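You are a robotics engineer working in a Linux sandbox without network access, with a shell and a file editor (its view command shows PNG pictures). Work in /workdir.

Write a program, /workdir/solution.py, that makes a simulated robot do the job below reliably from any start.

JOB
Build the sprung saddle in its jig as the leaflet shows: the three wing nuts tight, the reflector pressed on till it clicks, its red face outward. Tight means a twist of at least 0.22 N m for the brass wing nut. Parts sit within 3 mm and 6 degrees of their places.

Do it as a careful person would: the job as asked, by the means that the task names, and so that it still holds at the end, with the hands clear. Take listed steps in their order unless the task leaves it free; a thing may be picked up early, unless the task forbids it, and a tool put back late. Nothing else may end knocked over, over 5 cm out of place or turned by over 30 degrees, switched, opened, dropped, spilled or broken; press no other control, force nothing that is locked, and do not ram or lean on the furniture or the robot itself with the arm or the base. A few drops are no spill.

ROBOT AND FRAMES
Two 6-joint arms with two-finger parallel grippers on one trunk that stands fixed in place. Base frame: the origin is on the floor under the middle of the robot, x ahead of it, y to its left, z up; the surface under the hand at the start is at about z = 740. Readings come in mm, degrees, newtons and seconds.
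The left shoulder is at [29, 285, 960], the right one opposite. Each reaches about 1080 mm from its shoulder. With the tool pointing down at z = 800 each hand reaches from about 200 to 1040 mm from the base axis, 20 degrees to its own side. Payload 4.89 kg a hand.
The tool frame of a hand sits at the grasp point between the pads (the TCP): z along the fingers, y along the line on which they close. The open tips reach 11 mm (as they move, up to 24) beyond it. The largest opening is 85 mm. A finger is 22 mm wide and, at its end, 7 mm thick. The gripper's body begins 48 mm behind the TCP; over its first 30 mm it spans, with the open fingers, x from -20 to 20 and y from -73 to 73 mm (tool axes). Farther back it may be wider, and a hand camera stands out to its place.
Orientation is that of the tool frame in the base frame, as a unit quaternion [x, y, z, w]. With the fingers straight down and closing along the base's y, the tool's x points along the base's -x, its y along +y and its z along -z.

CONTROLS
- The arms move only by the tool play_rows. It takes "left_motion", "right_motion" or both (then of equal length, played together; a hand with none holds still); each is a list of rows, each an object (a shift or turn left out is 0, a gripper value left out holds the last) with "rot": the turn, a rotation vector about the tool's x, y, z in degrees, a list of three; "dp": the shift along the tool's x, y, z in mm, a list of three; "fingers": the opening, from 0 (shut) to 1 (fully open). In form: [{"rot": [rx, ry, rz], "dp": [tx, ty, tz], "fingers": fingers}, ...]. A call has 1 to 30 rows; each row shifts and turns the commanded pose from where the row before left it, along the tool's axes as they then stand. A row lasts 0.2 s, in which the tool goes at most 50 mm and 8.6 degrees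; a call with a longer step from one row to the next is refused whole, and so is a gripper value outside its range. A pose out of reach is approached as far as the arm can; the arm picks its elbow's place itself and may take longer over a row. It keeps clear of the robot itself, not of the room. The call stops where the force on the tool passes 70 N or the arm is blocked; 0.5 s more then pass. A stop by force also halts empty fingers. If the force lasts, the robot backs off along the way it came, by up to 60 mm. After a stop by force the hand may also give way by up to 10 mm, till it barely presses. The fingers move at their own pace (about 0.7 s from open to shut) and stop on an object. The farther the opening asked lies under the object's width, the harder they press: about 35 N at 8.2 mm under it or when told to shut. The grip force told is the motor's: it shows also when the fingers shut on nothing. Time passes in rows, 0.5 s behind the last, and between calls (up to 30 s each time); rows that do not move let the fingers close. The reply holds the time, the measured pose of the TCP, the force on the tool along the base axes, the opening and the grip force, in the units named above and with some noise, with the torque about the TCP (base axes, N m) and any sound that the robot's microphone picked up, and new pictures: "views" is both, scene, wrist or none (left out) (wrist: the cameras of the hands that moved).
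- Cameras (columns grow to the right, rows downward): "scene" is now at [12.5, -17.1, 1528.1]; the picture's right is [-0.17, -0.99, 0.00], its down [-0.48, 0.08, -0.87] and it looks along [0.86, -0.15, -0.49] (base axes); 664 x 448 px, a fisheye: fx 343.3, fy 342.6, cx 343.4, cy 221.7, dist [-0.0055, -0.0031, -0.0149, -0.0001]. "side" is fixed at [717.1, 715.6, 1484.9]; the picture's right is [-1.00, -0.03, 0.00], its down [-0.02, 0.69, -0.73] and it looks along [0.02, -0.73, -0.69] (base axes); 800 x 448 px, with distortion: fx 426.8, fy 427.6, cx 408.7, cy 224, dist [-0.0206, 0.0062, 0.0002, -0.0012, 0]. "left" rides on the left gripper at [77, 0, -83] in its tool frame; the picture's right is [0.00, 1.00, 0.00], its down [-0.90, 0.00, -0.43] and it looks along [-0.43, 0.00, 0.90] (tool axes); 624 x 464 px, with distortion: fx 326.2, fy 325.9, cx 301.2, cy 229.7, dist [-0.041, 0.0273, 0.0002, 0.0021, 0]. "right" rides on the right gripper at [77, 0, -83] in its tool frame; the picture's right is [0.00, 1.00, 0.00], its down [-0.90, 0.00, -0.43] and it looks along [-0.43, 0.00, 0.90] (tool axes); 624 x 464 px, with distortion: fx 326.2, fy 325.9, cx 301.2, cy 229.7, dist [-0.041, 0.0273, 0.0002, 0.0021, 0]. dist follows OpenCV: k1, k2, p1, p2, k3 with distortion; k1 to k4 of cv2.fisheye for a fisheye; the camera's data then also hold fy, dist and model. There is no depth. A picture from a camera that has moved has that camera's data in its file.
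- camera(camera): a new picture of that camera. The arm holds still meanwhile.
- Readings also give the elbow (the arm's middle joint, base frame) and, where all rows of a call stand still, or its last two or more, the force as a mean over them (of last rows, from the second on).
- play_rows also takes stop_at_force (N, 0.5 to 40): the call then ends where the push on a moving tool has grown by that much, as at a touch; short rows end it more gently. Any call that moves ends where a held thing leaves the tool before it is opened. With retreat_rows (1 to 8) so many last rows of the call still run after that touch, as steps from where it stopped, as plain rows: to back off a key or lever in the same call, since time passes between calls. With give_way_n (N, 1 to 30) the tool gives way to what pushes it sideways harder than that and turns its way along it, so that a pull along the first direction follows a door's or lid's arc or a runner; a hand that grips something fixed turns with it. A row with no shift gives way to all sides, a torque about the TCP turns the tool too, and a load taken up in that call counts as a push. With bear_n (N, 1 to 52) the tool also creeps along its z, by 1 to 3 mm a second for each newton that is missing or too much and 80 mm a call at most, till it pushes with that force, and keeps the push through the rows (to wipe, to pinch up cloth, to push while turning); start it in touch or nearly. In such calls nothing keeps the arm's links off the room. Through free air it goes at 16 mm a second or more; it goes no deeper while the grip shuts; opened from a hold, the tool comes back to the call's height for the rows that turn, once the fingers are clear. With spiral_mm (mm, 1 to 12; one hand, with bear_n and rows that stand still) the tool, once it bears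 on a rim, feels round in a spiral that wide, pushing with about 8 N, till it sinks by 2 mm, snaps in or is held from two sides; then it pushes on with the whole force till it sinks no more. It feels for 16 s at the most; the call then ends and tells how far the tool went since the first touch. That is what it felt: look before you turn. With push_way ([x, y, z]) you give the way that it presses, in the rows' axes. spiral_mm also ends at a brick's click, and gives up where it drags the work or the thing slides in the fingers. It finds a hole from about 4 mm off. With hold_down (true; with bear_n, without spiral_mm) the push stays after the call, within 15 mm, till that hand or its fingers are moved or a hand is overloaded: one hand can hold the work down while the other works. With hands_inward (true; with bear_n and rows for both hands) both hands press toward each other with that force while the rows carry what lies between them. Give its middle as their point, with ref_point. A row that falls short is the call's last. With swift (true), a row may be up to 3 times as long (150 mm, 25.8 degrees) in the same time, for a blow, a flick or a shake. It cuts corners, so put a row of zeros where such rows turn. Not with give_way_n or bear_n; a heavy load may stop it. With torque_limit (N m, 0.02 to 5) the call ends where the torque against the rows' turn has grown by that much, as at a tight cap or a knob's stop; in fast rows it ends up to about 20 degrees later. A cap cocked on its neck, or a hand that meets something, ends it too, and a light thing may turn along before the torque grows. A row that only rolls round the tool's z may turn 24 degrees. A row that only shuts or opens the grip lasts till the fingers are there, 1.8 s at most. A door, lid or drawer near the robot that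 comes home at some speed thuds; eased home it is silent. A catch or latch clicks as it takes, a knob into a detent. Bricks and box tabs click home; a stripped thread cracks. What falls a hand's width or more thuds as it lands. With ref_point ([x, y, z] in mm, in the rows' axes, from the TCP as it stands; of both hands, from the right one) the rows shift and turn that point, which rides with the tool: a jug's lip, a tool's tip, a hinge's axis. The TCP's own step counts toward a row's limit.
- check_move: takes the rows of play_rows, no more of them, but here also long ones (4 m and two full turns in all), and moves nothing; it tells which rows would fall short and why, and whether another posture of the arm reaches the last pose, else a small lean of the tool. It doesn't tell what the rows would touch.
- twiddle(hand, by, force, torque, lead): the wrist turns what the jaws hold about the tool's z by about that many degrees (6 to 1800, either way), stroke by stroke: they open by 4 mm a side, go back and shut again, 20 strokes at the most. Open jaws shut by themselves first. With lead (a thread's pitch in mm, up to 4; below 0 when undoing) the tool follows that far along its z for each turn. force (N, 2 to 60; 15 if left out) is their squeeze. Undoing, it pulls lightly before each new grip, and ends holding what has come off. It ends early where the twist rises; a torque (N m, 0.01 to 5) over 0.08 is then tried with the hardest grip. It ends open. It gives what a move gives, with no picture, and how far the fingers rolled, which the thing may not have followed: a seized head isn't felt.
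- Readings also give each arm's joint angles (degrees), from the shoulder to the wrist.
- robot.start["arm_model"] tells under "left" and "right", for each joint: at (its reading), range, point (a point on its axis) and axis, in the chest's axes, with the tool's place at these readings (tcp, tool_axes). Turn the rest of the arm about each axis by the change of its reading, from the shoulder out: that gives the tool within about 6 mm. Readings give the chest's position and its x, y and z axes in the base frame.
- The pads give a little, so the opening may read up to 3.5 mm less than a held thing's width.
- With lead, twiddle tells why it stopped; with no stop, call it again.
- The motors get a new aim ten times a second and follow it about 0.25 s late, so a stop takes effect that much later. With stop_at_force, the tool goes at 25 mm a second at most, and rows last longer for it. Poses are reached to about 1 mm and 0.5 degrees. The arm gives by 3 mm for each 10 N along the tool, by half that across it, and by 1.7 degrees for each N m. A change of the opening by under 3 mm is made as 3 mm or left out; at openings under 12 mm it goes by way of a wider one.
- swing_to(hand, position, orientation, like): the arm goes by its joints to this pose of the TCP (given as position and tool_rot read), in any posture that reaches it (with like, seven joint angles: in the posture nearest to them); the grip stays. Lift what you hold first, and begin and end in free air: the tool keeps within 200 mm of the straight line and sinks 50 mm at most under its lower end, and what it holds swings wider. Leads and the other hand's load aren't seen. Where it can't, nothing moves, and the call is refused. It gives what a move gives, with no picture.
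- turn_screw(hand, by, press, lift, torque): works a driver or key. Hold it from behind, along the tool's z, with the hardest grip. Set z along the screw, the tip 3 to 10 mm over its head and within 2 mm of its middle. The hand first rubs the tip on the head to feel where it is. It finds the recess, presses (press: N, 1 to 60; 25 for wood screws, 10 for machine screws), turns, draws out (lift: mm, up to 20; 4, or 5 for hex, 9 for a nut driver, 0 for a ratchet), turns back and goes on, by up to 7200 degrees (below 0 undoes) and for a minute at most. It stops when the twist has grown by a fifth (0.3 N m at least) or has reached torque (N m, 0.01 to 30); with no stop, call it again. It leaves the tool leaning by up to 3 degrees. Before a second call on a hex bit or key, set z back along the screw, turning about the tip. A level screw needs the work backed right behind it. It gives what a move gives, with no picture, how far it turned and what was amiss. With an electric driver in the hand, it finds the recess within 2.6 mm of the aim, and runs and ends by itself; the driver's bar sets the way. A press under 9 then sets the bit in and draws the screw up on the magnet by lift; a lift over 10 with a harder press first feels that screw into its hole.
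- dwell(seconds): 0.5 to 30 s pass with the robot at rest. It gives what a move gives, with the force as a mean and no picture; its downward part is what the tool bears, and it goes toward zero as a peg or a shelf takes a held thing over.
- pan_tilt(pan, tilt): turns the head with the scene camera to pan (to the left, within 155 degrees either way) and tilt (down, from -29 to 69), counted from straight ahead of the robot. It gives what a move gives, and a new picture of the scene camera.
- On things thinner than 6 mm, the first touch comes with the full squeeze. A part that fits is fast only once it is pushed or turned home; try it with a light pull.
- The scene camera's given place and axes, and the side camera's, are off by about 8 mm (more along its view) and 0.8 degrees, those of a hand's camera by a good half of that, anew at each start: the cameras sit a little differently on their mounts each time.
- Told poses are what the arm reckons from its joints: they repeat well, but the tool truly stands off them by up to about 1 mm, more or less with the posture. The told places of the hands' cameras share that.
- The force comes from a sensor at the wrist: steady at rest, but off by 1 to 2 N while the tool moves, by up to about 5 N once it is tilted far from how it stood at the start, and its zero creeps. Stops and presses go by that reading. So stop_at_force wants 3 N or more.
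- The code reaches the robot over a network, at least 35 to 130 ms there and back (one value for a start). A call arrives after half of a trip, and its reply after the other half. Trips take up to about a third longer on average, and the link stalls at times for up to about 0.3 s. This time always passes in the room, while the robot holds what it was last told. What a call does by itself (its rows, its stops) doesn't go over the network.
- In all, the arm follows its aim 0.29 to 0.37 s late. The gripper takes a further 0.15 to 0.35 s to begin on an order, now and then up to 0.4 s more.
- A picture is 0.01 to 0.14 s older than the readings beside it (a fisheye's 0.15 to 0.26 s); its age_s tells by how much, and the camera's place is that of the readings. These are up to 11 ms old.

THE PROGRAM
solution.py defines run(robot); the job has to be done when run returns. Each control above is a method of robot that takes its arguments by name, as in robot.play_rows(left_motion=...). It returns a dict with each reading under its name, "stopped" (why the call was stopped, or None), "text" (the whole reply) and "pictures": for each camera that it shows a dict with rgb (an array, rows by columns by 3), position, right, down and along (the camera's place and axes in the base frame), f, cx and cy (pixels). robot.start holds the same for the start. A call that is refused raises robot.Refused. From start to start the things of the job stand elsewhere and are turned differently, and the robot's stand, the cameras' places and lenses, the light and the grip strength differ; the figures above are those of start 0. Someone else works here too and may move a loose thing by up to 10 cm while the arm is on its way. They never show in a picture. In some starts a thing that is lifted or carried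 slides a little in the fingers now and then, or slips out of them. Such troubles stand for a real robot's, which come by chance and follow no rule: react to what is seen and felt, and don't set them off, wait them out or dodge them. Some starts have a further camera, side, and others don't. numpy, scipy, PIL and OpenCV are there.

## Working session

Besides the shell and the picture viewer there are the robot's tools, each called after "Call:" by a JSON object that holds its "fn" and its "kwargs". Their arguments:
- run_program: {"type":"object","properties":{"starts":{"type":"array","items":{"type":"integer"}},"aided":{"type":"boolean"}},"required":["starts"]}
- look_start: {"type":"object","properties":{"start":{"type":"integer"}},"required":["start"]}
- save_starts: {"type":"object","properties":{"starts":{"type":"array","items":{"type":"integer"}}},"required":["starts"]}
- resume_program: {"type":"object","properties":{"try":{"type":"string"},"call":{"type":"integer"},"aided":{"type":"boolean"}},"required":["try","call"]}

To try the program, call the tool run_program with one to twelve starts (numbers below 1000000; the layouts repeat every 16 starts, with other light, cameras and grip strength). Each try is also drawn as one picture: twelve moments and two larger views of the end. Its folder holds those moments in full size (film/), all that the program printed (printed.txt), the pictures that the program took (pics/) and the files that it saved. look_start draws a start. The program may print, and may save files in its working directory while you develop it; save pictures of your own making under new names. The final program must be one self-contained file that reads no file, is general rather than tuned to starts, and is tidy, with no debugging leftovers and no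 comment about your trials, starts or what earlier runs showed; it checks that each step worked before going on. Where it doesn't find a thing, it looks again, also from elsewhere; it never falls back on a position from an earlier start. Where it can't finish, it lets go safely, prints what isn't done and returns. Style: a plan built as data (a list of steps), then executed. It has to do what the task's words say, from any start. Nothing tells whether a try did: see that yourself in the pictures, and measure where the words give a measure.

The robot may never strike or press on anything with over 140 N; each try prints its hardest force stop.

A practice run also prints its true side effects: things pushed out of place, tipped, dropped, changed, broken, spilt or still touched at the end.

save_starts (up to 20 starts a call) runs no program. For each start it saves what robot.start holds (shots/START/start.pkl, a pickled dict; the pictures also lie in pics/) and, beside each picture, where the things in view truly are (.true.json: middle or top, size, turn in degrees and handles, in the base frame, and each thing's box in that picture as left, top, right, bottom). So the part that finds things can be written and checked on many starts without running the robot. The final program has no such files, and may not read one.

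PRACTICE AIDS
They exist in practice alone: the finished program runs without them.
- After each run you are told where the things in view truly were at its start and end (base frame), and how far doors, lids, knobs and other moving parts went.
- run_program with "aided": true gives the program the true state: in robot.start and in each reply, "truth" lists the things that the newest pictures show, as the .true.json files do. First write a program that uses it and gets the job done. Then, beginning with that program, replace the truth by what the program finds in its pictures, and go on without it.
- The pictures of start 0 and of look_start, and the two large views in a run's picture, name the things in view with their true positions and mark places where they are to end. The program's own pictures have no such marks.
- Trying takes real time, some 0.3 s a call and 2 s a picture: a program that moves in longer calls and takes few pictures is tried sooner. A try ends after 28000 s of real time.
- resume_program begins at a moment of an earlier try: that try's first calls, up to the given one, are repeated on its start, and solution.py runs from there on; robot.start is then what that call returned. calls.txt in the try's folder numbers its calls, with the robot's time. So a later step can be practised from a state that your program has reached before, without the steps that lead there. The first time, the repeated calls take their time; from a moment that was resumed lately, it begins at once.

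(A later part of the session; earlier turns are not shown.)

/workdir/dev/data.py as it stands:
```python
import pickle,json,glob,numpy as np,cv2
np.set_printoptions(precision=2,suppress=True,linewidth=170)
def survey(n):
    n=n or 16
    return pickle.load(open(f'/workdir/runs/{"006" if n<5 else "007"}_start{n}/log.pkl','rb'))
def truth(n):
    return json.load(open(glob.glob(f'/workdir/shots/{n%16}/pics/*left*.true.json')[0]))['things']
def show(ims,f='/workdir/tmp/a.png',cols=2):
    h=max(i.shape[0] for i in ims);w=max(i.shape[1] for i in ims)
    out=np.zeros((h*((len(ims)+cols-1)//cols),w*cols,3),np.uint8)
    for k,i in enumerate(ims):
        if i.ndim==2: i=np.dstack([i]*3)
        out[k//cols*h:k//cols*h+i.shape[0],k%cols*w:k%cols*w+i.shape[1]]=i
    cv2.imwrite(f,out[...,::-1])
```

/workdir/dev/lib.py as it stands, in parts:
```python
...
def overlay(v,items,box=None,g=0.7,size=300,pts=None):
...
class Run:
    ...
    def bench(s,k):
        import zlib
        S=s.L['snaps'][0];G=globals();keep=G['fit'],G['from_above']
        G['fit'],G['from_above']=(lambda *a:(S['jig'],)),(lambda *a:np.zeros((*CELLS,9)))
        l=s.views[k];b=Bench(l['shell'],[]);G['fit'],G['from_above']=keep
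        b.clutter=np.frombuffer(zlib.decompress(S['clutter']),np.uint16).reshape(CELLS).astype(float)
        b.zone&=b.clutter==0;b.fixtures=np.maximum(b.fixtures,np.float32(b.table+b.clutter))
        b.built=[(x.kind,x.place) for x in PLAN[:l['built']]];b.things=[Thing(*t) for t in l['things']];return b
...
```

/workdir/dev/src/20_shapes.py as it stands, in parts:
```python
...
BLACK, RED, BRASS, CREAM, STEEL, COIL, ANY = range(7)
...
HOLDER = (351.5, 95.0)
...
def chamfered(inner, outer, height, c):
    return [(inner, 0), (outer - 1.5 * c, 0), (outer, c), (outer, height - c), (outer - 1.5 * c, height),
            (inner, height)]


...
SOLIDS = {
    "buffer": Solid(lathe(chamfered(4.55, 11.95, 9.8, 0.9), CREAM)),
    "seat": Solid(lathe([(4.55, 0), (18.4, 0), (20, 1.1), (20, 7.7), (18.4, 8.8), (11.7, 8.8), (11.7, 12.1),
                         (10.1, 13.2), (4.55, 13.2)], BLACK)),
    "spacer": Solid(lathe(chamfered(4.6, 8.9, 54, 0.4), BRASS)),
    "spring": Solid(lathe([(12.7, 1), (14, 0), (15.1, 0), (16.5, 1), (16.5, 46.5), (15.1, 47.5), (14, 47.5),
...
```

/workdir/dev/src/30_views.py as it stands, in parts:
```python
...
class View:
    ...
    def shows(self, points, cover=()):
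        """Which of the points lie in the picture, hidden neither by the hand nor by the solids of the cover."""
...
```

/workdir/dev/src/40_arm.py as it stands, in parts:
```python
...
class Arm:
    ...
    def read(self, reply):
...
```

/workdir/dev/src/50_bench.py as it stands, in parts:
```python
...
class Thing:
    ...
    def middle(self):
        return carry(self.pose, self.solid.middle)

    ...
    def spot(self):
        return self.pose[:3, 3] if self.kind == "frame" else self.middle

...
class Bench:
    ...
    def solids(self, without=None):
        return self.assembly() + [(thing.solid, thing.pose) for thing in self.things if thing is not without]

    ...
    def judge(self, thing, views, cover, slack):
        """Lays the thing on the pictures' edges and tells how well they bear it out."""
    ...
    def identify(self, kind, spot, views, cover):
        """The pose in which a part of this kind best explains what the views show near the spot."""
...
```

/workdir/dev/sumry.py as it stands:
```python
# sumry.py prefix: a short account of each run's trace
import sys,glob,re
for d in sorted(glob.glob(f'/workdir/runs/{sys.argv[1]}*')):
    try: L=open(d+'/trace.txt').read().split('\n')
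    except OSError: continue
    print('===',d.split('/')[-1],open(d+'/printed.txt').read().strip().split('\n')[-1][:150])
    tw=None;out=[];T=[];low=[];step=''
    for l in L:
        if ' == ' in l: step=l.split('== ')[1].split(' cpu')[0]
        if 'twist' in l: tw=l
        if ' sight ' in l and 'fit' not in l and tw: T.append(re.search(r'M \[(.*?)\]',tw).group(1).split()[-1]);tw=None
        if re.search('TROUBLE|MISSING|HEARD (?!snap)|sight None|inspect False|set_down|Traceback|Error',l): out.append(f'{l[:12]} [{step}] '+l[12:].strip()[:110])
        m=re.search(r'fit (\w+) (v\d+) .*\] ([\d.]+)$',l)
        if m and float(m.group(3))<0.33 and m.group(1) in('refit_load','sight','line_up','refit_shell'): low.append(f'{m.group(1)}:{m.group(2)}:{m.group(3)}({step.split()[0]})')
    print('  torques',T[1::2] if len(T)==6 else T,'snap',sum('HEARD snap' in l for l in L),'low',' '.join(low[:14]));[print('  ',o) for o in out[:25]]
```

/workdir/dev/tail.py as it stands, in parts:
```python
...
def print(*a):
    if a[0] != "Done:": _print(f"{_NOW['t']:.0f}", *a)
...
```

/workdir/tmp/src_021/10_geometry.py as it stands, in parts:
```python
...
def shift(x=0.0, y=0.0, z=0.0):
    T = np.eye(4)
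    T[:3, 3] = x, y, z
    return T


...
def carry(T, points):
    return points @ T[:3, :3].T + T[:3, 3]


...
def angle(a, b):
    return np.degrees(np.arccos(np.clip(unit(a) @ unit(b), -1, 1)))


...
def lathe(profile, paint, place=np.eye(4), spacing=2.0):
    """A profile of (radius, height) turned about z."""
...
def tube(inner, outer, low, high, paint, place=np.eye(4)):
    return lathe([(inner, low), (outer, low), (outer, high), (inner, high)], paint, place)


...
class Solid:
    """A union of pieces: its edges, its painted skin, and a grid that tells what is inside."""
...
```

Call:
{"fn": "run_program", "kwargs": {"starts": [24,29,31,78,20,22], "aided": true}}

```text
start 24: the program ran to its end; ended at 1003 s after 408 calls; force stops 0; side effects: none; picture: runs/022_start24/film.png
truly, at the start (base frame, mm): rubber spring seat middle [573.0, -300.0, 746.0], turned -112.0 degrees; coil spring middle [905.0, -190.0, 773.0], turned -90.0 degrees; spring cup middle [826.0, -172.0, 755.0], turned 13.0 degrees; rubber spring seat middle [643.0, -251.0, 746.0], turned 122.0 degrees; coil spring middle [962.0, -349.0, 773.0], turned -67.0 degrees; spring cup middle [842.0, -245.0, 755.0], turned 17.0 degrees; cream rubber buffer middle [726.0, 155.0, 754.0], turned -94.0 degrees; cream rubber buffer middle [673.0, 312.0, 750.0], turned -90.0 degrees; cream rubber buffer middle [885.0, 397.0, 754.0], turned -107.0 degrees; cream rubber buffer middle [823.0, 358.0, 754.0], turned -91.0 degrees; brass nose spacer middle [825.0, 237.0, 776.0], turned -64.0 degrees; black saddle frame middle [998.0, 303.0, 765.0], turned -179.0 degrees; seat post middle [735.0, 355.0, 801.0], turned -90.0 degrees; red post collar middle [694.0, 445.0,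 747.0], turned 59.0 degrees; brass wing nut middle [753.0, -272.0, 760.0], turned 92.0 degrees; brass wing nut middle [920.0, -268.0, 760.0], turned 127.0 degrees
truly, at the end (base frame, mm): rubber spring seat middle [784.0, -58.0, 758.0], turned -96.0 degrees; coil spring middle [783.0, -59.0, 784.0], turned -91.0 degrees; spring cup middle [784.0, -58.0, 810.0], turned -16.0 degrees; rubber spring seat middle [874.0, -59.0, 758.0], turned 137.0 degrees; coil spring middle [875.0, -59.0, 784.0], turned -53.0 degrees; spring cup middle [875.0, -59.0, 810.0], turned 28.0 degrees; cream rubber buffer middle [831.0, 89.0, 825.0], turned -93.0 degrees; cream rubber buffer middle [874.0, -59.0, 824.0], turned -80.0 degrees; cream rubber buffer middle [832.0, 90.0, 757.0], turned -125.0 degrees; cream rubber buffer middle [784.0, -58.0, 824.0], turned -94.0 degrees; brass nose spacer middle [831.0, 90.0, 789.0], turned -86.0 degrees; black saddle frame middle [830.0, -3.0, 833.0], turned -91.0 degrees; seat post middle [830.0, 4.0, 872.0], turned -105.0 degrees; red post collar middle [830.0, 4.0, 857.0], turned 23.0 degrees; brass wing nut middle [874.0, -59.0, 840.0], turned -54.0 degrees; brass wing nut middle [784.0, -58.0, 840.0], turned -79.0 degrees
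end 1002.7 built 18 pictures 106 cpu 71 real 1849 mem 442

start 29: the program ran to its end; ended at 1055 s after 416 calls; force stops 0; side effects: none; picture: runs/022_start29/film.png
truly, at the start (base frame, mm): rubber spring seat middle [756.0, -387.0, 755.0], turned 100.0 degrees; coil spring middle [872.0, -222.0, 773.0], turned -26.0 degrees; spring cup middle [809.0, -253.0, 755.0], turned 106.0 degrees; rubber spring seat middle [690.0, -264.0, 755.0], turned 52.0 degrees; coil spring middle [931.0, -316.0, 773.0], turned 145.0 degrees; spring cup middle [820.0, -315.0, 755.0], turned -90.0 degrees; cream rubber buffer middle [990.0, 234.0, 750.0], turned -94.0 degrees; cream rubber buffer middle [692.0, 194.0, 754.0], turned -150.0 degrees; cream rubber buffer middle [786.0, 149.0, 754.0], turned -168.0 degrees; cream rubber buffer middle [811.0, 359.0, 750.0], turned -115.0 degrees; brass nose spacer middle [797.0, 265.0, 776.0], turned 79.0 degrees; black saddle frame middle [902.0, 229.0, 766.0], turned -90.0 degrees; seat post middle [735.0, 305.0, 801.0], turned -90.0 degrees; red post collar middle [685.0, 277.0, 756.0], turned -33.0 degrees; brass wing nut middle [603.0, -335.0, 751.0], turned -116.0 degrees; brass wing nut middle [948.0, -449.0, 760.0], turned 148.0 degrees
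truly, at the end (base frame, mm): rubber spring seat middle [784.0, -108.0, 758.0], turned 117.0 degrees; coil spring middle [875.0, -110.0, 784.0], turned -102.0 degrees; spring cup middle [784.0, -108.0, 810.0], turned 120.0 degrees; rubber spring seat middle [874.0, -109.0, 758.0], turned 64.0 degrees; coil spring middle [784.0, -107.0, 784.0], turned 160.0 degrees; spring cup middle [875.0, -109.0, 810.0], turned -61.0 degrees; cream rubber buffer middle [874.0, -109.0, 824.0], turned -110.0 degrees; cream rubber buffer middle [831.0, 40.0, 825.0], turned -165.0 degrees; cream rubber buffer middle [831.0, 40.0, 757.0], turned -164.0 degrees; cream rubber buffer middle [784.0, -107.0, 824.0], turned 122.0 degrees; brass nose spacer middle [831.0, 40.0, 789.0], turned 56.0 degrees; black saddle frame middle [830.0, -54.0, 833.0], turned -91.0 degrees; seat post middle [830.0, -46.0, 872.0], turned -120.0 degrees; red post collar middle [830.0, -46.0, 857.0], turned -56.0 degrees; brass wing nut middle [784.0, -107.0, 840.0], turned -55.0 degrees; brass wing nut middle [831.0, 40.0, 841.0], turned 156.0 degrees
end 1055.0 built 18 pictures 109 cpu 71 real 2199 mem 449

start 31: the program ran to its end; ended at 1077 s after 421 calls; force stops 0; side effects: none; picture: runs/022_start31/film.png
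truly, at the start (base frame, mm): rubber spring seat middle [723.0, -370.0, 746.0], turned -10.0 degrees; coil spring middle [945.0, -70.0, 773.0], turned -97.0 degrees; spring cup middle [830.0, -74.0, 755.0], turned -121.0 degrees; rubber spring seat middle [611.0, -85.0, 746.0], turned 160.0 degrees; coil spring middle [874.0, -296.0, 773.0], turned -93.0 degrees; spring cup middle [875.0, -161.0, 755.0], turned 177.0 degrees; cream rubber buffer middle [730.0, 285.0, 754.0], turned -90.0 degrees; cream rubber buffer middle [597.0, 312.0, 745.0], turned 153.0 degrees; cream rubber buffer middle [774.0, 299.0, 754.0], turned -112.0 degrees; cream rubber buffer middle [791.0, 509.0, 750.0], turned 142.0 degrees; brass nose spacer middle [775.0, 434.0, 776.0], turned -15.0 degrees; black saddle frame middle [959.0, 434.0, 766.0], turned 153.0 degrees; seat post middle [735.0, 455.0, 801.0], turned -90.0 degrees; red post collar middle [601.0, 370.0, 747.0], turned 52.0 degrees; brass wing nut middle [708.0, -207.0, 760.0], turned 124.0 degrees; brass wing nut middle [968.0, -192.0, 760.0], turned -128.0 degrees
truly, at the end (base frame, mm): rubber spring seat middle [785.0, 43.0, 758.0], turned 49.0 degrees; coil spring middle [876.0, 42.0, 784.0], turned -98.0 degrees; spring cup middle [875.0, 42.0, 810.0], turned -91.0 degrees; rubber spring seat middle [874.0, 42.0, 758.0], turned 176.0 degrees; coil spring middle [785.0, 43.0, 784.0], turned -78.0 degrees; spring cup middle [784.0, 43.0, 810.0], turned -170.0 degrees; cream rubber buffer middle [831.0, 191.0, 825.0], turned -97.0 degrees; cream rubber buffer middle [784.0, 44.0, 824.0], turned 136.0 degrees; cream rubber buffer middle [832.0, 191.0, 757.0], turned -110.0 degrees; cream rubber buffer middle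 [874.0, 42.0, 824.0], turned 35.0 degrees; brass nose spacer middle [831.0, 191.0, 789.0], turned -3.0 degrees; black saddle frame middle [830.0, 98.0, 833.0], turned -91.0 degrees; seat post middle [830.0, 104.0, 872.0], turned -120.0 degrees; red post collar middle [830.0, 105.0, 857.0], turned 36.0 degrees; brass wing nut middle [831.0, 191.0, 841.0], turned 120.0 degrees; brass wing nut middle [874.0, 42.0, 840.0], turned -43.0 degrees
591 Trouble: the nut left the right hand
end 1077.3 built 18 pictures 113 cpu 72 real 2193 mem 450

start 78: the program ran to its end; ended at 1108 s after 466 calls; force stops 0; side effects: none; picture: runs/022_start78/film.png
truly, at the start (base frame, mm): rubber spring seat middle [642.0, -352.0, 746.0], turned -17.0 degrees; coil spring middle [932.0, -71.0, 773.0], turned 171.0 degrees; spring cup middle [871.0, -75.0, 755.0], turned -94.0 degrees; rubber spring seat middle [748.0, -205.0, 755.0], turned 6.0 degrees; coil spring middle [876.0, -183.0, 773.0], turned -40.0 degrees; spring cup middle [982.0, -348.0, 746.0], turned 113.0 degrees; cream rubber buffer middle [703.0, 263.0, 754.0], turned -65.0 degrees; cream rubber buffer middle [747.0, 499.0, 754.0], turned 125.0 degrees; cream rubber buffer middle [788.0, 285.0, 754.0], turned -90.0 degrees; cream rubber buffer middle [776.0, 361.0, 754.0], turned 28.0 degrees; brass nose spacer middle [800.0, 455.0, 776.0], turned -90.0 degrees; black saddle frame middle [902.0, 379.0, 766.0], turned -90.0 degrees; seat post middle [735.0, 455.0, 801.0], turned -90.0 degrees; red post collar middle [589.0, 344.0, 747.0], turned -15.0 degrees; brass wing nut middle [664.0, -138.0, 749.0], turned 87.0 degrees; brass wing nut middle [816.0, -291.0, 760.0], turned -23.0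 degrees
truly, at the end (base frame, mm): rubber spring seat middle [784.0, 44.0, 758.0], turned 0.0 degrees; coil spring middle [785.0, 44.0, 784.0], turned -173.0 degrees; spring cup middle [874.0, 42.0, 810.0], turned -93.0 degrees; rubber spring seat middle [874.0, 43.0, 758.0], turned 21.0 degrees; coil spring middle [875.0, 43.0, 784.0], turned -40.0 degrees; spring cup middle [785.0, 44.0, 810.0], turned 116.0 degrees; cream rubber buffer middle [831.0, 191.0, 757.0], turned -74.0 degrees; cream rubber buffer middle [784.0, 44.0, 824.0], turned 63.0 degrees; cream rubber buffer middle [831.0, 191.0, 825.0], turned -97.0 degrees; cream rubber buffer middle [874.0, 42.0, 825.0], turned 21.0 degrees; brass nose spacer middle [832.0, 191.0, 789.0], turned -111.0 degrees; black saddle frame middle [830.0, 98.0, 833.0], turned -91.0 degrees; seat post middle [735.0, 455.0, 801.0], turned -90.0 degrees; red post collar middle [589.0, 344.0, 747.0], turned -15.0 degrees; brass wing nut middle [784.0, 44.0, 840.0], turned 80.0 degrees; brass wing nut middle [831.0, 191.0, 841.0], turned 4.0 degrees
295 Trouble: the cup left the right hand
344 Trouble: the fingers did not close on the frame
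437 Trouble: the fingers met something beside the buffer
852 Trouble: no nut is within reach
924 Trouble: no nut is in sight
998 Trouble: no nut is in sight
1072 Trouble: no nut is in sight
 y in spots]
            ~~~~~~~~~~~~~~^^^^^^^^^^^^^^^^^^^^^^^^^^^^^^^^^^^^^^^^^^^^^^^^^^^^^^^^
  File "solution.py", line 1267, in view_from
    return self.travel(arm, pose, opening, look=True)
           ~~~~~~~~~~~^^^^^^^^^^^^^^^^^^^^^^^^^^^^^^^
  File "solution.py", line 1260, in travel
    return arm.go(*way, opening=opening, look=look)
           ~~~~~~^^^^^^^^^^^^^^^^^^^^^^^^^^^^^^^^^^
  File "solution.py", line 686, in go
    self.play(rows, **({"views": "wrist"} if look else {}))
    ~~~~~~~~~^^^^^^^^^^^^^^^^^^^^^^^^^^^^^^^^^^^^^^^^^^^^^^
  File "solution.py", line 1664, in g
    r = f(*a, **k)
  File "solution.py", line 665, in play
    stopped = self.read(self.robot.play_rows(**{self.name + "_motion": chunk}, **asked))["stopped"]
              ~~~~~~~~~^^^^^^^^^^^^^^^^^^^^^^^^^^^^^^^^^^^^^^^^^^^^^^^^^^^^^^^^^^^^^^^^^
  File "solution.py", line 1665, in g
    if after: after(r, *a, **k)
              ~~~~~^^^^^^^^^^^^
  File "solution.py", line 1673, in _read
    if _time.time() - _T0 > 5400 or len(_LOG) > 190: raise SystemError("development limit")
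                                                     ^^^^^^^^^^^^^^^^^^^^^^^^^^^^^^^^^^^^^^
SystemError: development limit

end 1107.8 built 14 pictures 191 cpu 109 real 1956 mem 444

start 20: the program ran to its end; ended at 1009 s after 410 calls; force stops 0; side effects: none; picture: runs/022_start20/film.png
truly, at the start (base frame, mm): rubber spring seat middle [599.0, -238.0, 746.0], turned -171.0 degrees; coil spring middle [948.0, -198.0, 773.0], turned -44.0 degrees; spring cup middle [820.0, -190.0, 755.0], turned -90.0 degrees; rubber spring seat middle [735.0, -197.0, 755.0], turned -111.0 degrees; coil spring middle [836.0, -392.0, 773.0], turned -162.0 degrees; spring cup middle [788.0, -336.0, 755.0], turned 88.0 degrees; cream rubber buffer middle [723.0, 166.0, 754.0], turned 129.0 degrees; cream rubber buffer middle [686.0, 385.0, 754.0], turned -110.0 degrees; cream rubber buffer middle [788.0, 185.0, 754.0], turned -90.0 degrees; cream rubber buffer middle [814.0, 272.0, 754.0], turned 34.0 degrees; brass nose spacer middle [800.0, 355.0, 776.0], turned -90.0 degrees; black saddle frame middle [962.0, 291.0, 766.0], turned 176.0 degrees; seat post middle [735.0, 355.0, 801.0], turned -90.0 degrees; red post collar middle [664.0, 218.0, 751.0], turned -87.0 degrees; brass wing nut middle [744.0, -322.0, 760.0], turned 82.0 degrees; brass wing nut middle [967.0, -298.0, 760.0], turned 51.0 degrees
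truly, at the end (base frame, mm): rubber spring seat middle [874.0, -59.0, 758.0], turned -151.0 degrees; coil spring middle [784.0, -58.0, 784.0], turned -30.0 degrees; spring cup middle [784.0, -58.0, 810.0], turned -92.0 degrees; rubber spring seat middle [785.0, -58.0, 758.0], turned -113.0 degrees; coil spring middle [875.0, -59.0, 784.0], turned -133.0 degrees; spring cup middle [874.0, -59.0, 810.0], turned 90.0 degrees; cream rubber buffer middle [784.0, -58.0, 824.0], turned 116.0 degrees; cream rubber buffer middle [874.0, -59.0, 824.0], turned -145.0 degrees; cream rubber buffer middle [832.0, 90.0, 757.0], turned -84.0 degrees; cream rubber buffer middle [831.0, 90.0, 825.0], turned 19.0 degrees; brass nose spacer middle [832.0, 90.0, 789.0], turned -107.0 degrees; black saddle frame middle [831.0, -3.0, 833.0], turned -91.0 degrees; seat post middle [831.0, 3.0, 872.0], turned -111.0 degrees; red post collar middle [831.0, 3.0, 857.0], turned -106.0 degrees; brass wing nut middle [784.0, -58.0, 840.0], turned 122.0 degrees; brass wing nut middle [874.0, -59.0, 840.0], turned 111.0 degrees
155 Trouble: the seat left the right hand
end 1009.0 built 18 pictures 108 cpu 72 real 2011 mem 442

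start 22: the program ran to its end; ended at 972 s after 402 calls; force stops 0; side effects: none; picture: runs/022_start22/film.png
truly, at the start (base frame, mm): rubber spring seat middle [725.0, -390.0, 755.0], turned 49.0 degrees; coil spring middle [880.0, -182.0, 773.0], turned -30.0 degrees; spring cup middle [820.0, -190.0, 755.0], turned -90.0 degrees; rubber spring seat middle [739.0, -217.0, 755.0], turned 124.0 degrees; coil spring middle [941.0, -253.0, 773.0], turned -94.0 degrees; spring cup middle [911.0, -306.0, 755.0], turned -1.0 degrees; cream rubber buffer middle [685.0, 175.0, 754.0], turned 159.0 degrees; cream rubber buffer middle [572.0, 417.0, 745.0], turned -37.0 degrees; cream rubber buffer middle [794.0, 217.0, 754.0], turned 77.0 degrees; cream rubber buffer middle [804.0, 397.0, 754.0], turned 27.0 degrees; brass nose spacer middle [819.0, 340.0, 776.0], turned 115.0 degrees; black saddle frame middle [902.0, 279.0, 766.0], turned -90.0 degrees; seat post middle [735.0, 355.0, 801.0], turned -90.0 degrees; red post collar middle [675.0, 367.0, 754.0], turned -80.0 degrees; brass wing nut middle [632.0, -233.0, 751.0], turned 164.0 degrees; brass wing nut middle [825.0, -379.0, 760.0], turned 56.0 degrees
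truly, at the end (base frame, mm): rubber spring seat middle [874.0, -60.0, 758.0], turned 61.0 degrees; coil spring middle [785.0, -58.0, 784.0], turned -31.0 degrees; spring cup middle [875.0, -60.0, 810.0], turned -90.0 degrees; rubber spring seat middle [784.0, -58.0, 758.0], turned 138.0 degrees; coil spring middle [875.0, -60.0, 784.0], turned -80.0 degrees; spring cup middle [785.0, -58.0, 810.0], turned 13.0 degrees; cream rubber buffer middle [832.0, 89.0, 757.0], turned 162.0 degrees; cream rubber buffer middle [784.0, -58.0, 824.0], turned -83.0 degrees; cream rubber buffer middle [831.0, 89.0, 825.0], turned 51.0 degrees; cream rubber buffer middle [874.0, -59.0, 824.0], turned 99.0 degrees; brass nose spacer middle [832.0, 89.0, 789.0], turned 94.0 degrees; black saddle frame middle [831.0, -4.0, 833.0], turned -91.0 degrees; seat post middle [831.0, 3.0, 872.0], turned -106.0 degrees; red post collar middle [830.0, 3.0, 857.0], turned -5.0 degrees; brass wing nut middle [832.0, 89.0, 841.0], turned 171.0 degrees; brass wing nut middle [784.0, -58.0, 840.0], turned 132.0 degrees
720 Trouble: the nut left the right hand
end 972.4 built 18 pictures 107 cpu 68 real 1859 mem 442
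```

```bash
cd /workdir; cat tmp/d1.txt; python dev/sumry.py 022 | cut -c1-250; awk '$1>770 && $1<930' runs/022_start78/trace.txt | cut -c1-170 | grep -v "fit sight\|fit refit_shell\|twist"
```

```text
== 018_start0
  survey 21s {}
== 018_start12
  survey 19s {}
== 018_start2
  survey 19s {}
== 018_start7
  survey 22s {}
== 019_start1
  survey 18s {}
== 019_start10
  survey 36s {}
== 019_start11
  survey 67s {}
    NEW buffer [723.  89. 754.] tilt 31 s 0.46 g 258 e 3.0
== 019_start14
  survey 22s {}
== 019_start5
  survey 20s {}
== 019_start9
  survey 34s {}
== 021_start11
  survey 18s {}
== 021_start14
  survey 20s {}
== 021_start3
  survey 17s {}
== 021_start4
  survey 21s {}
== 021_start5
  survey 18s {}
== 021_start6
  survey 17s {}
=== 022_start20 end 1009.0 built 18 pictures 108 cpu 72 real 2011 mem 442
  torques ['0.59', '0.63', '0.54'] snap 1 low sight:v30:0.06(seat) sight:v31:0.06(seat)
    155.0 c52   [seat on the rear left stud] HEARD thud
    155.0 c52   [seat on the rear left stud] TROUBLE the seat left the right hand
    161.8 c56   [seat on the rear left stud] sight None
    161.8 c56   [seat on the rear left stud] MISSING {'seat': 1}
    951.9 c382  [reflector on the tab] set_down
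=== 022_start22 end 972.4 built 18 pictures 107 cpu 68 real 1859 mem 442
  torques ['0.73', '0.53', '0.6'] snap 1 low sight:v84:0.19(nut) sight:v85:0.16(nut)
    687.6 c280  [nut on the rear right stud] set_down
    712.3 c291  [nut on the rear right stud] set_down
    719.7 c294  [nut on the rear right stud] TROUBLE the nut left the right hand
    727.9 c298  [nut on the rear right stud] sight None
    727.9 c298  [nut on the rear right stud] MISSING {'nut': 1}
=== 022_start24 end 1002.7 built 18 pictures 106 cpu 71 real 1849 mem 442
  torques ['0.58', '0.53', '0.54'] snap 1 low 
    905.1 c369  [reflector on the tab] set_down
    937.0 c380  [reflector on the tab] set_down
=== 022_start29 end 1055.0 built 18 pictures 109 cpu 71 real 2199 mem 449
  torques ['1.14', '0.6', '0.55'] snap 1 low 
    942.3 c367  [reflector on the tab] set_down
    970.8 c378  [reflector on the tab] set_down
   1006.2 c390  [reflector on the tab] set_down
=== 022_start31 end 1077.3 built 18 pictures 113 cpu 72 real 2193 mem 450
  torques ['0.98', '0.52', '0.53'] snap 1 low sight:v75:0.17(nut) sight:v76:0.11(nut)
    591.3 c232  [nut on the rear left stud] TROUBLE the nut left the right hand
    599.2 c236  [nut on the rear left stud] sight None
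    599.2 c236  [nut on the rear left stud] MISSING {'nut': 1}
    978.7 c381  [reflector on the tab] set_down
   1007.5 c392  [reflector on the tab] set_down
=== 022_start78 end 1107.8 built 14 pictures 191 cpu 109 real 1956 mem 444
  torques ['0.05', '0.8', '0.05', '0.6'] snap 0 low sight:v50:0.21(cup) sight:v51:0.17(cup) sight:v61:0.09(frame) sight:v62:0.06(frame) sight:v82:0.12(buffer) sight:v83:0.25(buffer) refit_load:v99:0.23(nut) sight:v105:0.15(nut) sight:v106:0.13(nut) s
    295.1 c110  [cup on the rear left stud] HEARD thud
    295.1 c110  [cup on the rear left stud] TROUBLE the cup left the right hand
    302.3 c114  [cup on the rear left stud] sight None
    302.3 c114  [cup on the rear left stud] MISSING {'cup': 1}
    343.6 c134  [frame on the studs] TROUBLE the fingers did not close on the frame
    351.5 c138  [frame on the studs] sight None
    355.8 c140  [frame on the studs] inspect False frame [902.1 378.9 765. ] tilt 0 [ 49.1 -19.1  -1. ]
    355.8 c140  [frame on the studs] MISSING {'frame': 1}
    437.2 c180  [buffer on the rear right stud] TROUBLE the fingers met something beside the buffer
    445.1 c184  [buffer on the rear right stud] sight None
    494.1 c210  [nut on the nose stud] set_down
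    679.0 c288  [nut on the rear left stud] set_down
    851.6 c364  [nut on the rear right stud] TROUBLE no nut is within reach
    857.8 c368  [nut on the rear right stud] sight None
    857.8 c368  [nut on the rear right stud] MISSING {'nut': 1}
    923.9 c393  [nut on the rear right stud] TROUBLE no nut is in sight
    932.1 c397  [nut on the rear right stud] sight None
    932.1 c397  [nut on the rear right stud] MISSING {'nut': 1}
    998.3 c422  [nut on the rear right stud] TROUBLE no nut is in sight
   1007.3 c426  [nut on the rear right stud] sight None
   1007.3 c426  [nut on the rear right stud] MISSING {'nut': 1}
   1072.0 c451  [nut on the rear right stud] TROUBLE no nut is in sight
   1080.9 c455  [nut on the rear right stud] sight None
   1080.9 c455  [nut on the rear right stud] MISSING {'nut': 1}
   1107.8 c466  [nut on the rear right stud] Traceback (most recent call last):
 851.6 c364   sight [-0.    0.01 -0.6 ]
 851.6 c364 == nut on the rear right stud cpu 81 real 1655 mem 444
 851.6 c364   TROUBLE no nut is within reach
 857.8 c368   sight None
 857.8 c368   MISSING {'nut': 1}
 864.3 c371   search {'nut': 1} left {'nut': 1} ['reflector [794.  399.2 763.7] tilt 1 0.54', 'post [ 987.  -193.1  755.8] tilt 86 0.35']
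 878.4 c376   search {'nut': 1} left {'nut': 1} ['reflector [794.  399.2 763.7] tilt 1 0.54', 'post [ 987.  -193.1  755.8] tilt 86 0.35']
 893.4 c382   search {'nut': 1} left {'nut': 1} ['reflector [794.  399.2 763.7] tilt 1 0.54', 'post [ 987.  -193.1  755.8] tilt 86 0.35']
 907.7 c387   search {'nut': 1} left {'nut': 1} ['reflector [794.  399.2 763.7] tilt 1 0.54', 'post [ 987.  -193.1  755.8] tilt 86 0.35']
 923.9 c393   search {'nut': 1} left {'nut': 1} ['reflector [794.  399.2 763.7] tilt 1 0.54', 'post [ 987.  -193.1  755.8] tilt 86 0.35']
 923.9 c393   TROUBLE no nut is in sight
```

```bash
cd /workdir && cat > tmp/q.py <<'E'
import os;os.environ['OPENBLAS_NUM_THREADS']='1'
exec(open('/workdir/dev/lib.py').read());cv2.setNumThreads(1)
def d(t): return f"{t.kind} {t.middle.round()} tilt {angle(t.pose[:3,2],Z):.0f} s {t.share:.2f} g {t.gain:.0f} c {t.colour:.2f} e {t.exposure:.1f}"
for name in ['022_start78','022_start24','022_start29','022_start31','022_start20','022_start22','021_start14','021_start5','021_start11','021_start3','019_start9','019_start10','019_start1','018_start0','018_start7']:
    R=Run(name);V=R.views;n=next(k for k,l in enumerate(V) if l['things'] is not None)
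    views=[R[k] for k in range(n)];B=R.bench(n);B.things=[];spot=carry(B.jig, np.r_[HOLDER, 0])
    t=B.identify('post',spot,views,B.solids());print(name,d(t),flush=True)
    if name=='022_start78':
        vs=sorted((v for v in views if v.shows(spot[None]+8*Z)[0]),key=lambda v:np.linalg.norm(v.eye-spot))[:4]
        ph=[x for x in R.L['snaps'][0]['things'] if x[0]=='post'][0][1]
        vp=sorted((v for v in views if v.shows(ph[None,:3,3])[0]),key=lambda v:np.linalg.norm(v.eye-ph[:3,3]))[:4]
        print(d(B.judge(Thing('post',ph),vp,B.solids(),(1,)*6)))
        cv2.imwrite('tmp/a.png',np.vstack([np.hstack([overlay(v,[(t.solid,t.pose)],size=350) for v in vs]),np.hstack([overlay(v,[(t.solid,ph)],size=350) for v in vp])])[...,::-1])
E
python tmp/q.py; head -30 runs/022_start78/trace.txt | grep -v "  fit" | cut -c1-200
```

```text
022_start78 post [734. 455. 800.] tilt 1 s 0.30 g 88 c 0.21 e 2.7
post [ 987. -193.  756.] tilt 86 s 0.31 g 345 c 0.10 e 4.0
022_start24 post [735. 355. 801.] tilt 1 s 0.52 g 680 c 0.19 e 2.6
022_start29 post [735. 306. 801.] tilt 2 s 0.42 g 362 c 0.19 e 2.1
022_start31 post [735. 455. 800.] tilt 1 s 0.47 g 756 c 0.20 e 3.4
022_start20 post [735. 354. 801.] tilt 1 s 0.54 g 627 c 0.20 e 2.1
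022_start22 post [735. 355. 801.] tilt 1 s 0.49 g 683 c 0.22 e 2.7
021_start14 post [735. 455. 801.] tilt 0 s 0.49 g 842 c 0.18 e 3.4
021_start5 post [785. 354. 800.] tilt 1 s 0.47 g 727 c 0.21 e 3.2
021_start11 post [785. 255. 800.] tilt 0 s 0.56 g 1032 c 0.22 e 3.3
021_start3 post [734. 354. 800.] tilt 1 s 0.48 g 445 c 0.21 e 1.9
019_start9 post [735. 354. 801.] tilt 1 s 0.44 g 463 c 0.21 e 2.4
019_start10 post [735. 456. 801.] tilt 0 s 0.47 g 592 c 0.22 e 2.7
019_start1 post [735. 305. 801.] tilt 0 s 0.48 g 632 c 0.21 e 2.7
018_start0 post [735. 355. 801.] tilt 1 s 0.53 g 583 c 0.19 e 1.9
018_start7 post [734. 355. 801.] tilt 1 s 0.47 g 518 c 0.21 e 2.4
  53.5 c22    search {'buffer': 4, 'seat': 2, 'spacer': 1, 'spring': 2, 'cup': 2, 'frame': 1, 'nut': 3, 'post': 1, 'collar': 1, 'reflector': 1} left {} 
  53.5 c22  == buffer on the nose stud cpu 32 real 155 mem 444
  53.5 c22    choose left buffer [702.5 263.3 753.2] tilt 1 cost 13 direct True lean 1 yaw -0 open 42
  89.9 c25    inspect True buffer [703.1 263.2 752.7] tilt 0 [ 0.1  0.2 -1.3]
  89.9 c25    grip left buffer [703.1 263.2 752.7] tilt 0 cost 5 direct False lean 0 yaw -0 open 42
  94.9 c27      feel short 0.0 F [ 0.1 -0.4 -0.1] w 42.0 lean 0 at [702.6 263.7 773.8]
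  96.3 c28     gripped 22.0 9.4 [-0.3 -0.2 -0.2] [-0.45  0.52 -0.01]
  99.1 c29     held 22.0 9.2 [ 0.2  0.3 -1.6]
 104.6 c31      feel short 0.0 F [-0.2  0.   0.3] w 23.2 lean 1 at [830.2 190.4 796.3]
 109.5 c34    sight [-0.07  0.3   0.73]
 109.5 c34  == seat on the rear right stud cpu 37 real 210 mem 444
 109.5 c34    choose left seat [ 747.7 -204.6  754.6] tilt 1 cost 24 direct True lean 10 yaw -30 open 58
```

View /workdir/tmp/a.png

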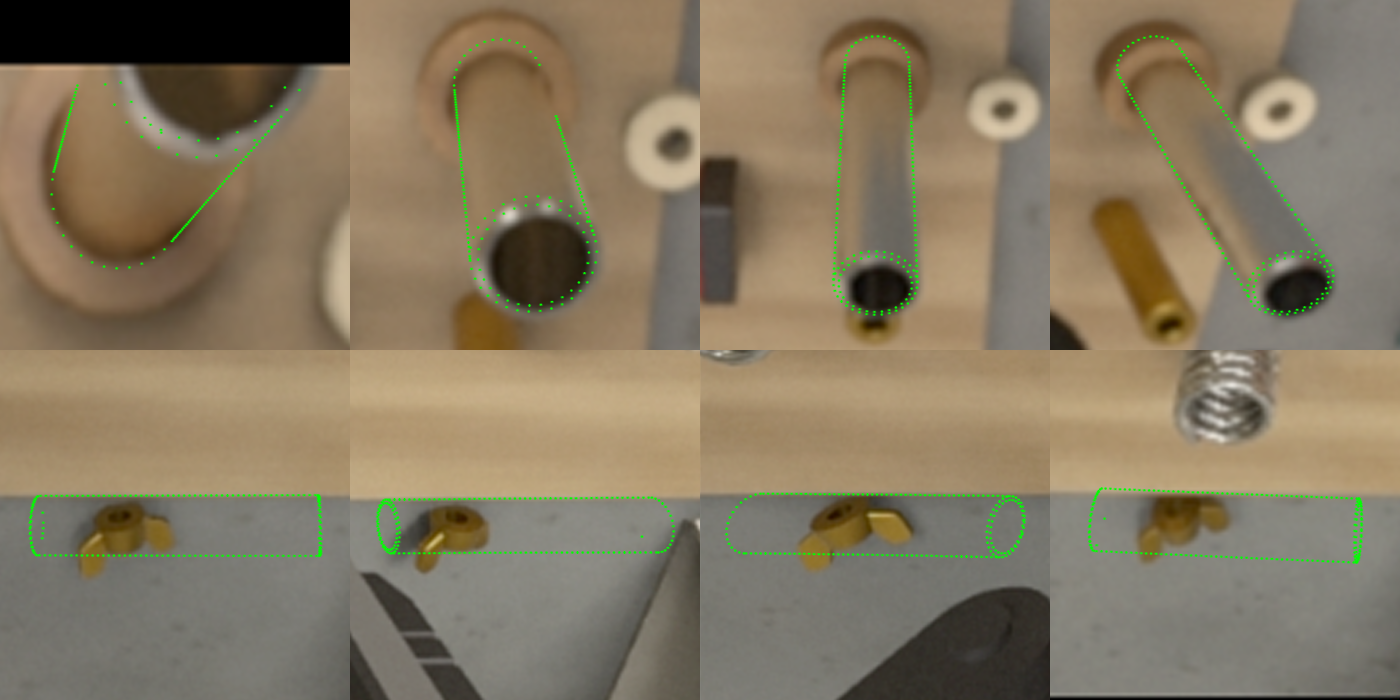

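```bash
cd /workdir && awk '$1>420 && $1<460' runs/022_start78/trace.txt | cut -c1-170 | grep -v "fit sight\|fit refit_shell\|twist"; cat > tmp/q.py <<'E'
import os;os.environ['OPENBLAS_NUM_THREADS']='1'
exec(open('/workdir/dev/lib.py').read());cv2.setNumThreads(1)
def d(t): return f"tilt {angle(t.pose[:3,2],Z):.0f} s {t.share:.2f} g {t.gain:4.0f} c {t.colour:.2f}"
old=SOLIDS['post'];new=Solid(lathe(chamfered(9.55, 10.95, 104.8, 0.4), ANY))
r=np.hypot(*new.skin[:,0,:2].T);new.paint[r<9.7]=BLACK
H=Solid(tube(12.5, 18.7, 0, 13.6, ANY, shift(*HOLDER)))
ims=[]
for name in ['022_start78','022_start24','022_start29','022_start31','022_start20','022_start22','021_start5','021_start3','019_start9','018_start0']:
    R=Run(name);V=R.views;n=next(k for k,l in enumerate(V) if l['things'] is not None)
    sets=[[R[k] for k in range(n)]]
    ks=[k for k,l in enumerate(V) if l['tag']=='inspect' and l['built']==15][:2]
    if ks: sets.append([R[k] for k in ks])
    B=R.bench(n);B.things=[];spot=carry(B.jig, np.r_[HOLDER, 0])
    for views in sets:
        out=[]
        for S,c in ((old,[]),(old,[(H,B.jig@shift(*HOLDER)@shift(*-np.array(HOLDER)))]),(new,[(H,B.jig)])):
            SOLIDS['post']=S;t=B.identify('post',spot,views,B.solids());t=B.judge(t,sorted([v for v in views if v.shows(spot[None]+8*Z)[0]],key=lambda v:np.linalg.norm(v.eye-spot))[:4],B.solids()+c,(2,2,.7,2,2,1));out.append(d(t))
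        print(name,len(views),' | '.join(out),flush=True)
    if ks and len(ims)<10: ims+=[overlay(v,[(old,t.pose)],size=280) for v in sets[1]]
cv2.imwrite('tmp/a.png',np.vstack([np.hstack(ims[:5]),np.hstack(ims[5:10])])[...,::-1])
E
python tmp/q.py
```

```text
 423.0 c173     feel short 4.1 F [ 0.6 -1.   1.3] w 23.5 lean 0 at [785.3  42.4 844.6]
 427.1 c176   sight [-0.06  0.12  0.81]
 427.1 c176 == buffer on the rear right stud cpu 67 real 604 mem 444
 427.1 c176   choose left buffer [775.5 361.4 753.4] tilt 1 cost 15 direct True lean 9 yaw -75 open 42
 432.3 c178      fit inspect v81 [ 0.07 -0.21  0.03 -0.88 -0.39 -0.34] 0.69
 432.3 c178      fit inspect v81 [ 0.   -0.02  0.01  0.    0.   -0.  ] 0.66
 432.3 c178      fit inspect v81 [ 0.24 -0.36  0.02 -0.   -0.   -0.23] 0.66
 432.3 c178   inspect True buffer [775.8 360.8 752.7] tilt 0 [-0.2 -0.2 -1.3]
 432.3 c178   grip left buffer [775.8 360.8 752.7] tilt 0 cost 13 direct False lean 10 yaw -75 open 42
 437.2 c180     feel short 11.82 F [ 0.  -1.3  0.4] w 42.5 lean 10 at [775.8 364.  786.4]
 437.2 c180   TROUBLE the fingers met something beside the buffer
 445.1 c184   sight None
 445.1 c184   choose left buffer [775.8 360.8 752.7] tilt 0 cost 15 direct True lean 10 yaw 45 open 42
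 450.3 c186      fit inspect v85 [ 0.09  0.47  0.54  0.35 -0.28 -0.1 ] 0.65
 450.3 c186      fit inspect v85 [ 0.02  0.    0.01 -0.   -0.   -0.  ] 0.62
 450.3 c186      fit inspect v85 [ 0.12  0.29  0.02  0.   -0.   -0.18] 0.62
 450.3 c186   inspect True buffer [776.1 361.6 752.7] tilt 0 [ 0.1  0.6 -1.3]
 450.3 c186   grip left buffer [776.1 361.6 752.7] tilt 0 cost 12 direct False lean 10 yaw 45 open 42
 455.5 c188     feel short 0.0 F [-0.3 -0.6  0.4] w 42.5 lean 10 at [773.9 360.1 774.6]
 457.4 c189    gripped 22.5 9.2 [-0.1 -0.5  0.7] [-0.28  0.71 -0.45]
022_start78 20 tilt 2 s 0.33 g  262 c 0.18 | tilt 2 s 0.33 g  315 c 0.18 | tilt 1 s 0.37 g  394 c 0.12
022_start24 20 tilt 1 s 0.53 g  769 c 0.19 | tilt 0 s 0.60 g  848 c 0.19 | tilt 0 s 0.60 g  820 c 0.14
022_start24 2 tilt 2 s 0.52 g 1198 c 0.21 | tilt 1 s 0.58 g 1396 c 0.21 | tilt 1 s 0.58 g 1414 c 0.23
022_start29 20 tilt 2 s 0.46 g  692 c 0.20 | tilt 1 s 0.48 g  737 c 0.20 | tilt 1 s 0.48 g  728 c 0.19
022_start29 2 tilt 0 s 0.47 g  971 c 0.22 | tilt 0 s 0.52 g 1177 c 0.22 | tilt 0 s 0.52 g 1196 c 0.24
022_start31 20 tilt 1 s 0.47 g  752 c 0.19 | tilt 1 s 0.48 g  781 c 0.19 | tilt 1 s 0.48 g  741 c 0.14
022_start31 2 tilt 0 s 0.54 g 1041 c 0.19 | tilt 0 s 0.56 g 1124 c 0.19 | tilt 0 s 0.56 g 1121 c 0.19
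022_start20 20 tilt 1 s 0.54 g  637 c 0.20 | tilt 1 s 0.57 g  662 c 0.20 | tilt 1 s 0.57 g  651 c 0.17
022_start20 2 tilt 2 s 0.45 g  857 c 0.21 | tilt 2 s 0.48 g  974 c 0.21 | tilt 2 s 0.48 g  992 c 0.23
022_start22 20 tilt 1 s 0.52 g  967 c 0.22 | tilt 1 s 0.53 g 1021 c 0.22 | tilt 1 s 0.53 g  968 c 0.16
022_start22 2 tilt 2 s 0.50 g 1065 c 0.23 | tilt 2 s 0.54 g 1190 c 0.23 | tilt 2 s 0.54 g 1210 c 0.25
021_start5 20 tilt 1 s 0.47 g  966 c 0.21 | tilt 1 s 0.49 g 1027 c 0.21 | tilt 1 s 0.49 g  988 c 0.17
021_start5 2 tilt 1 s 0.53 g 1200 c 0.21 | tilt 1 s 0.57 g 1346 c 0.22 | tilt 1 s 0.57 g 1352 c 0.22
021_start3 20 tilt 1 s 0.53 g  853 c 0.21 | tilt 1 s 0.56 g  923 c 0.21 | tilt 1 s 0.56 g  915 c 0.20
021_start3 2 tilt 2 s 0.47 g  918 c 0.21 | tilt 1 s 0.52 g 1125 c 0.21 | tilt 1 s 0.52 g 1147 c 0.24
019_start9 20 tilt 1 s 0.47 g  534 c 0.21 | tilt 1 s 0.49 g  577 c 0.20 | tilt 1 s 0.49 g  570 c 0.19
019_start9 2 tilt 2 s 0.46 g  890 c 0.21 | tilt 2 s 0.50 g 1031 c 0.21 | tilt 2 s 0.50 g 1040 c 0.22
018_start0 20 tilt 1 s 0.54 g  930 c 0.20 | tilt 1 s 0.57 g  970 c 0.20 | tilt 1 s 0.57 g  956 c 0.18
018_start0 2 tilt 0 s 0.53 g 1280 c 0.20 | tilt 0 s 0.58 g 1435 c 0.21 | tilt 0 s 0.58 g 1440 c 0.21
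```

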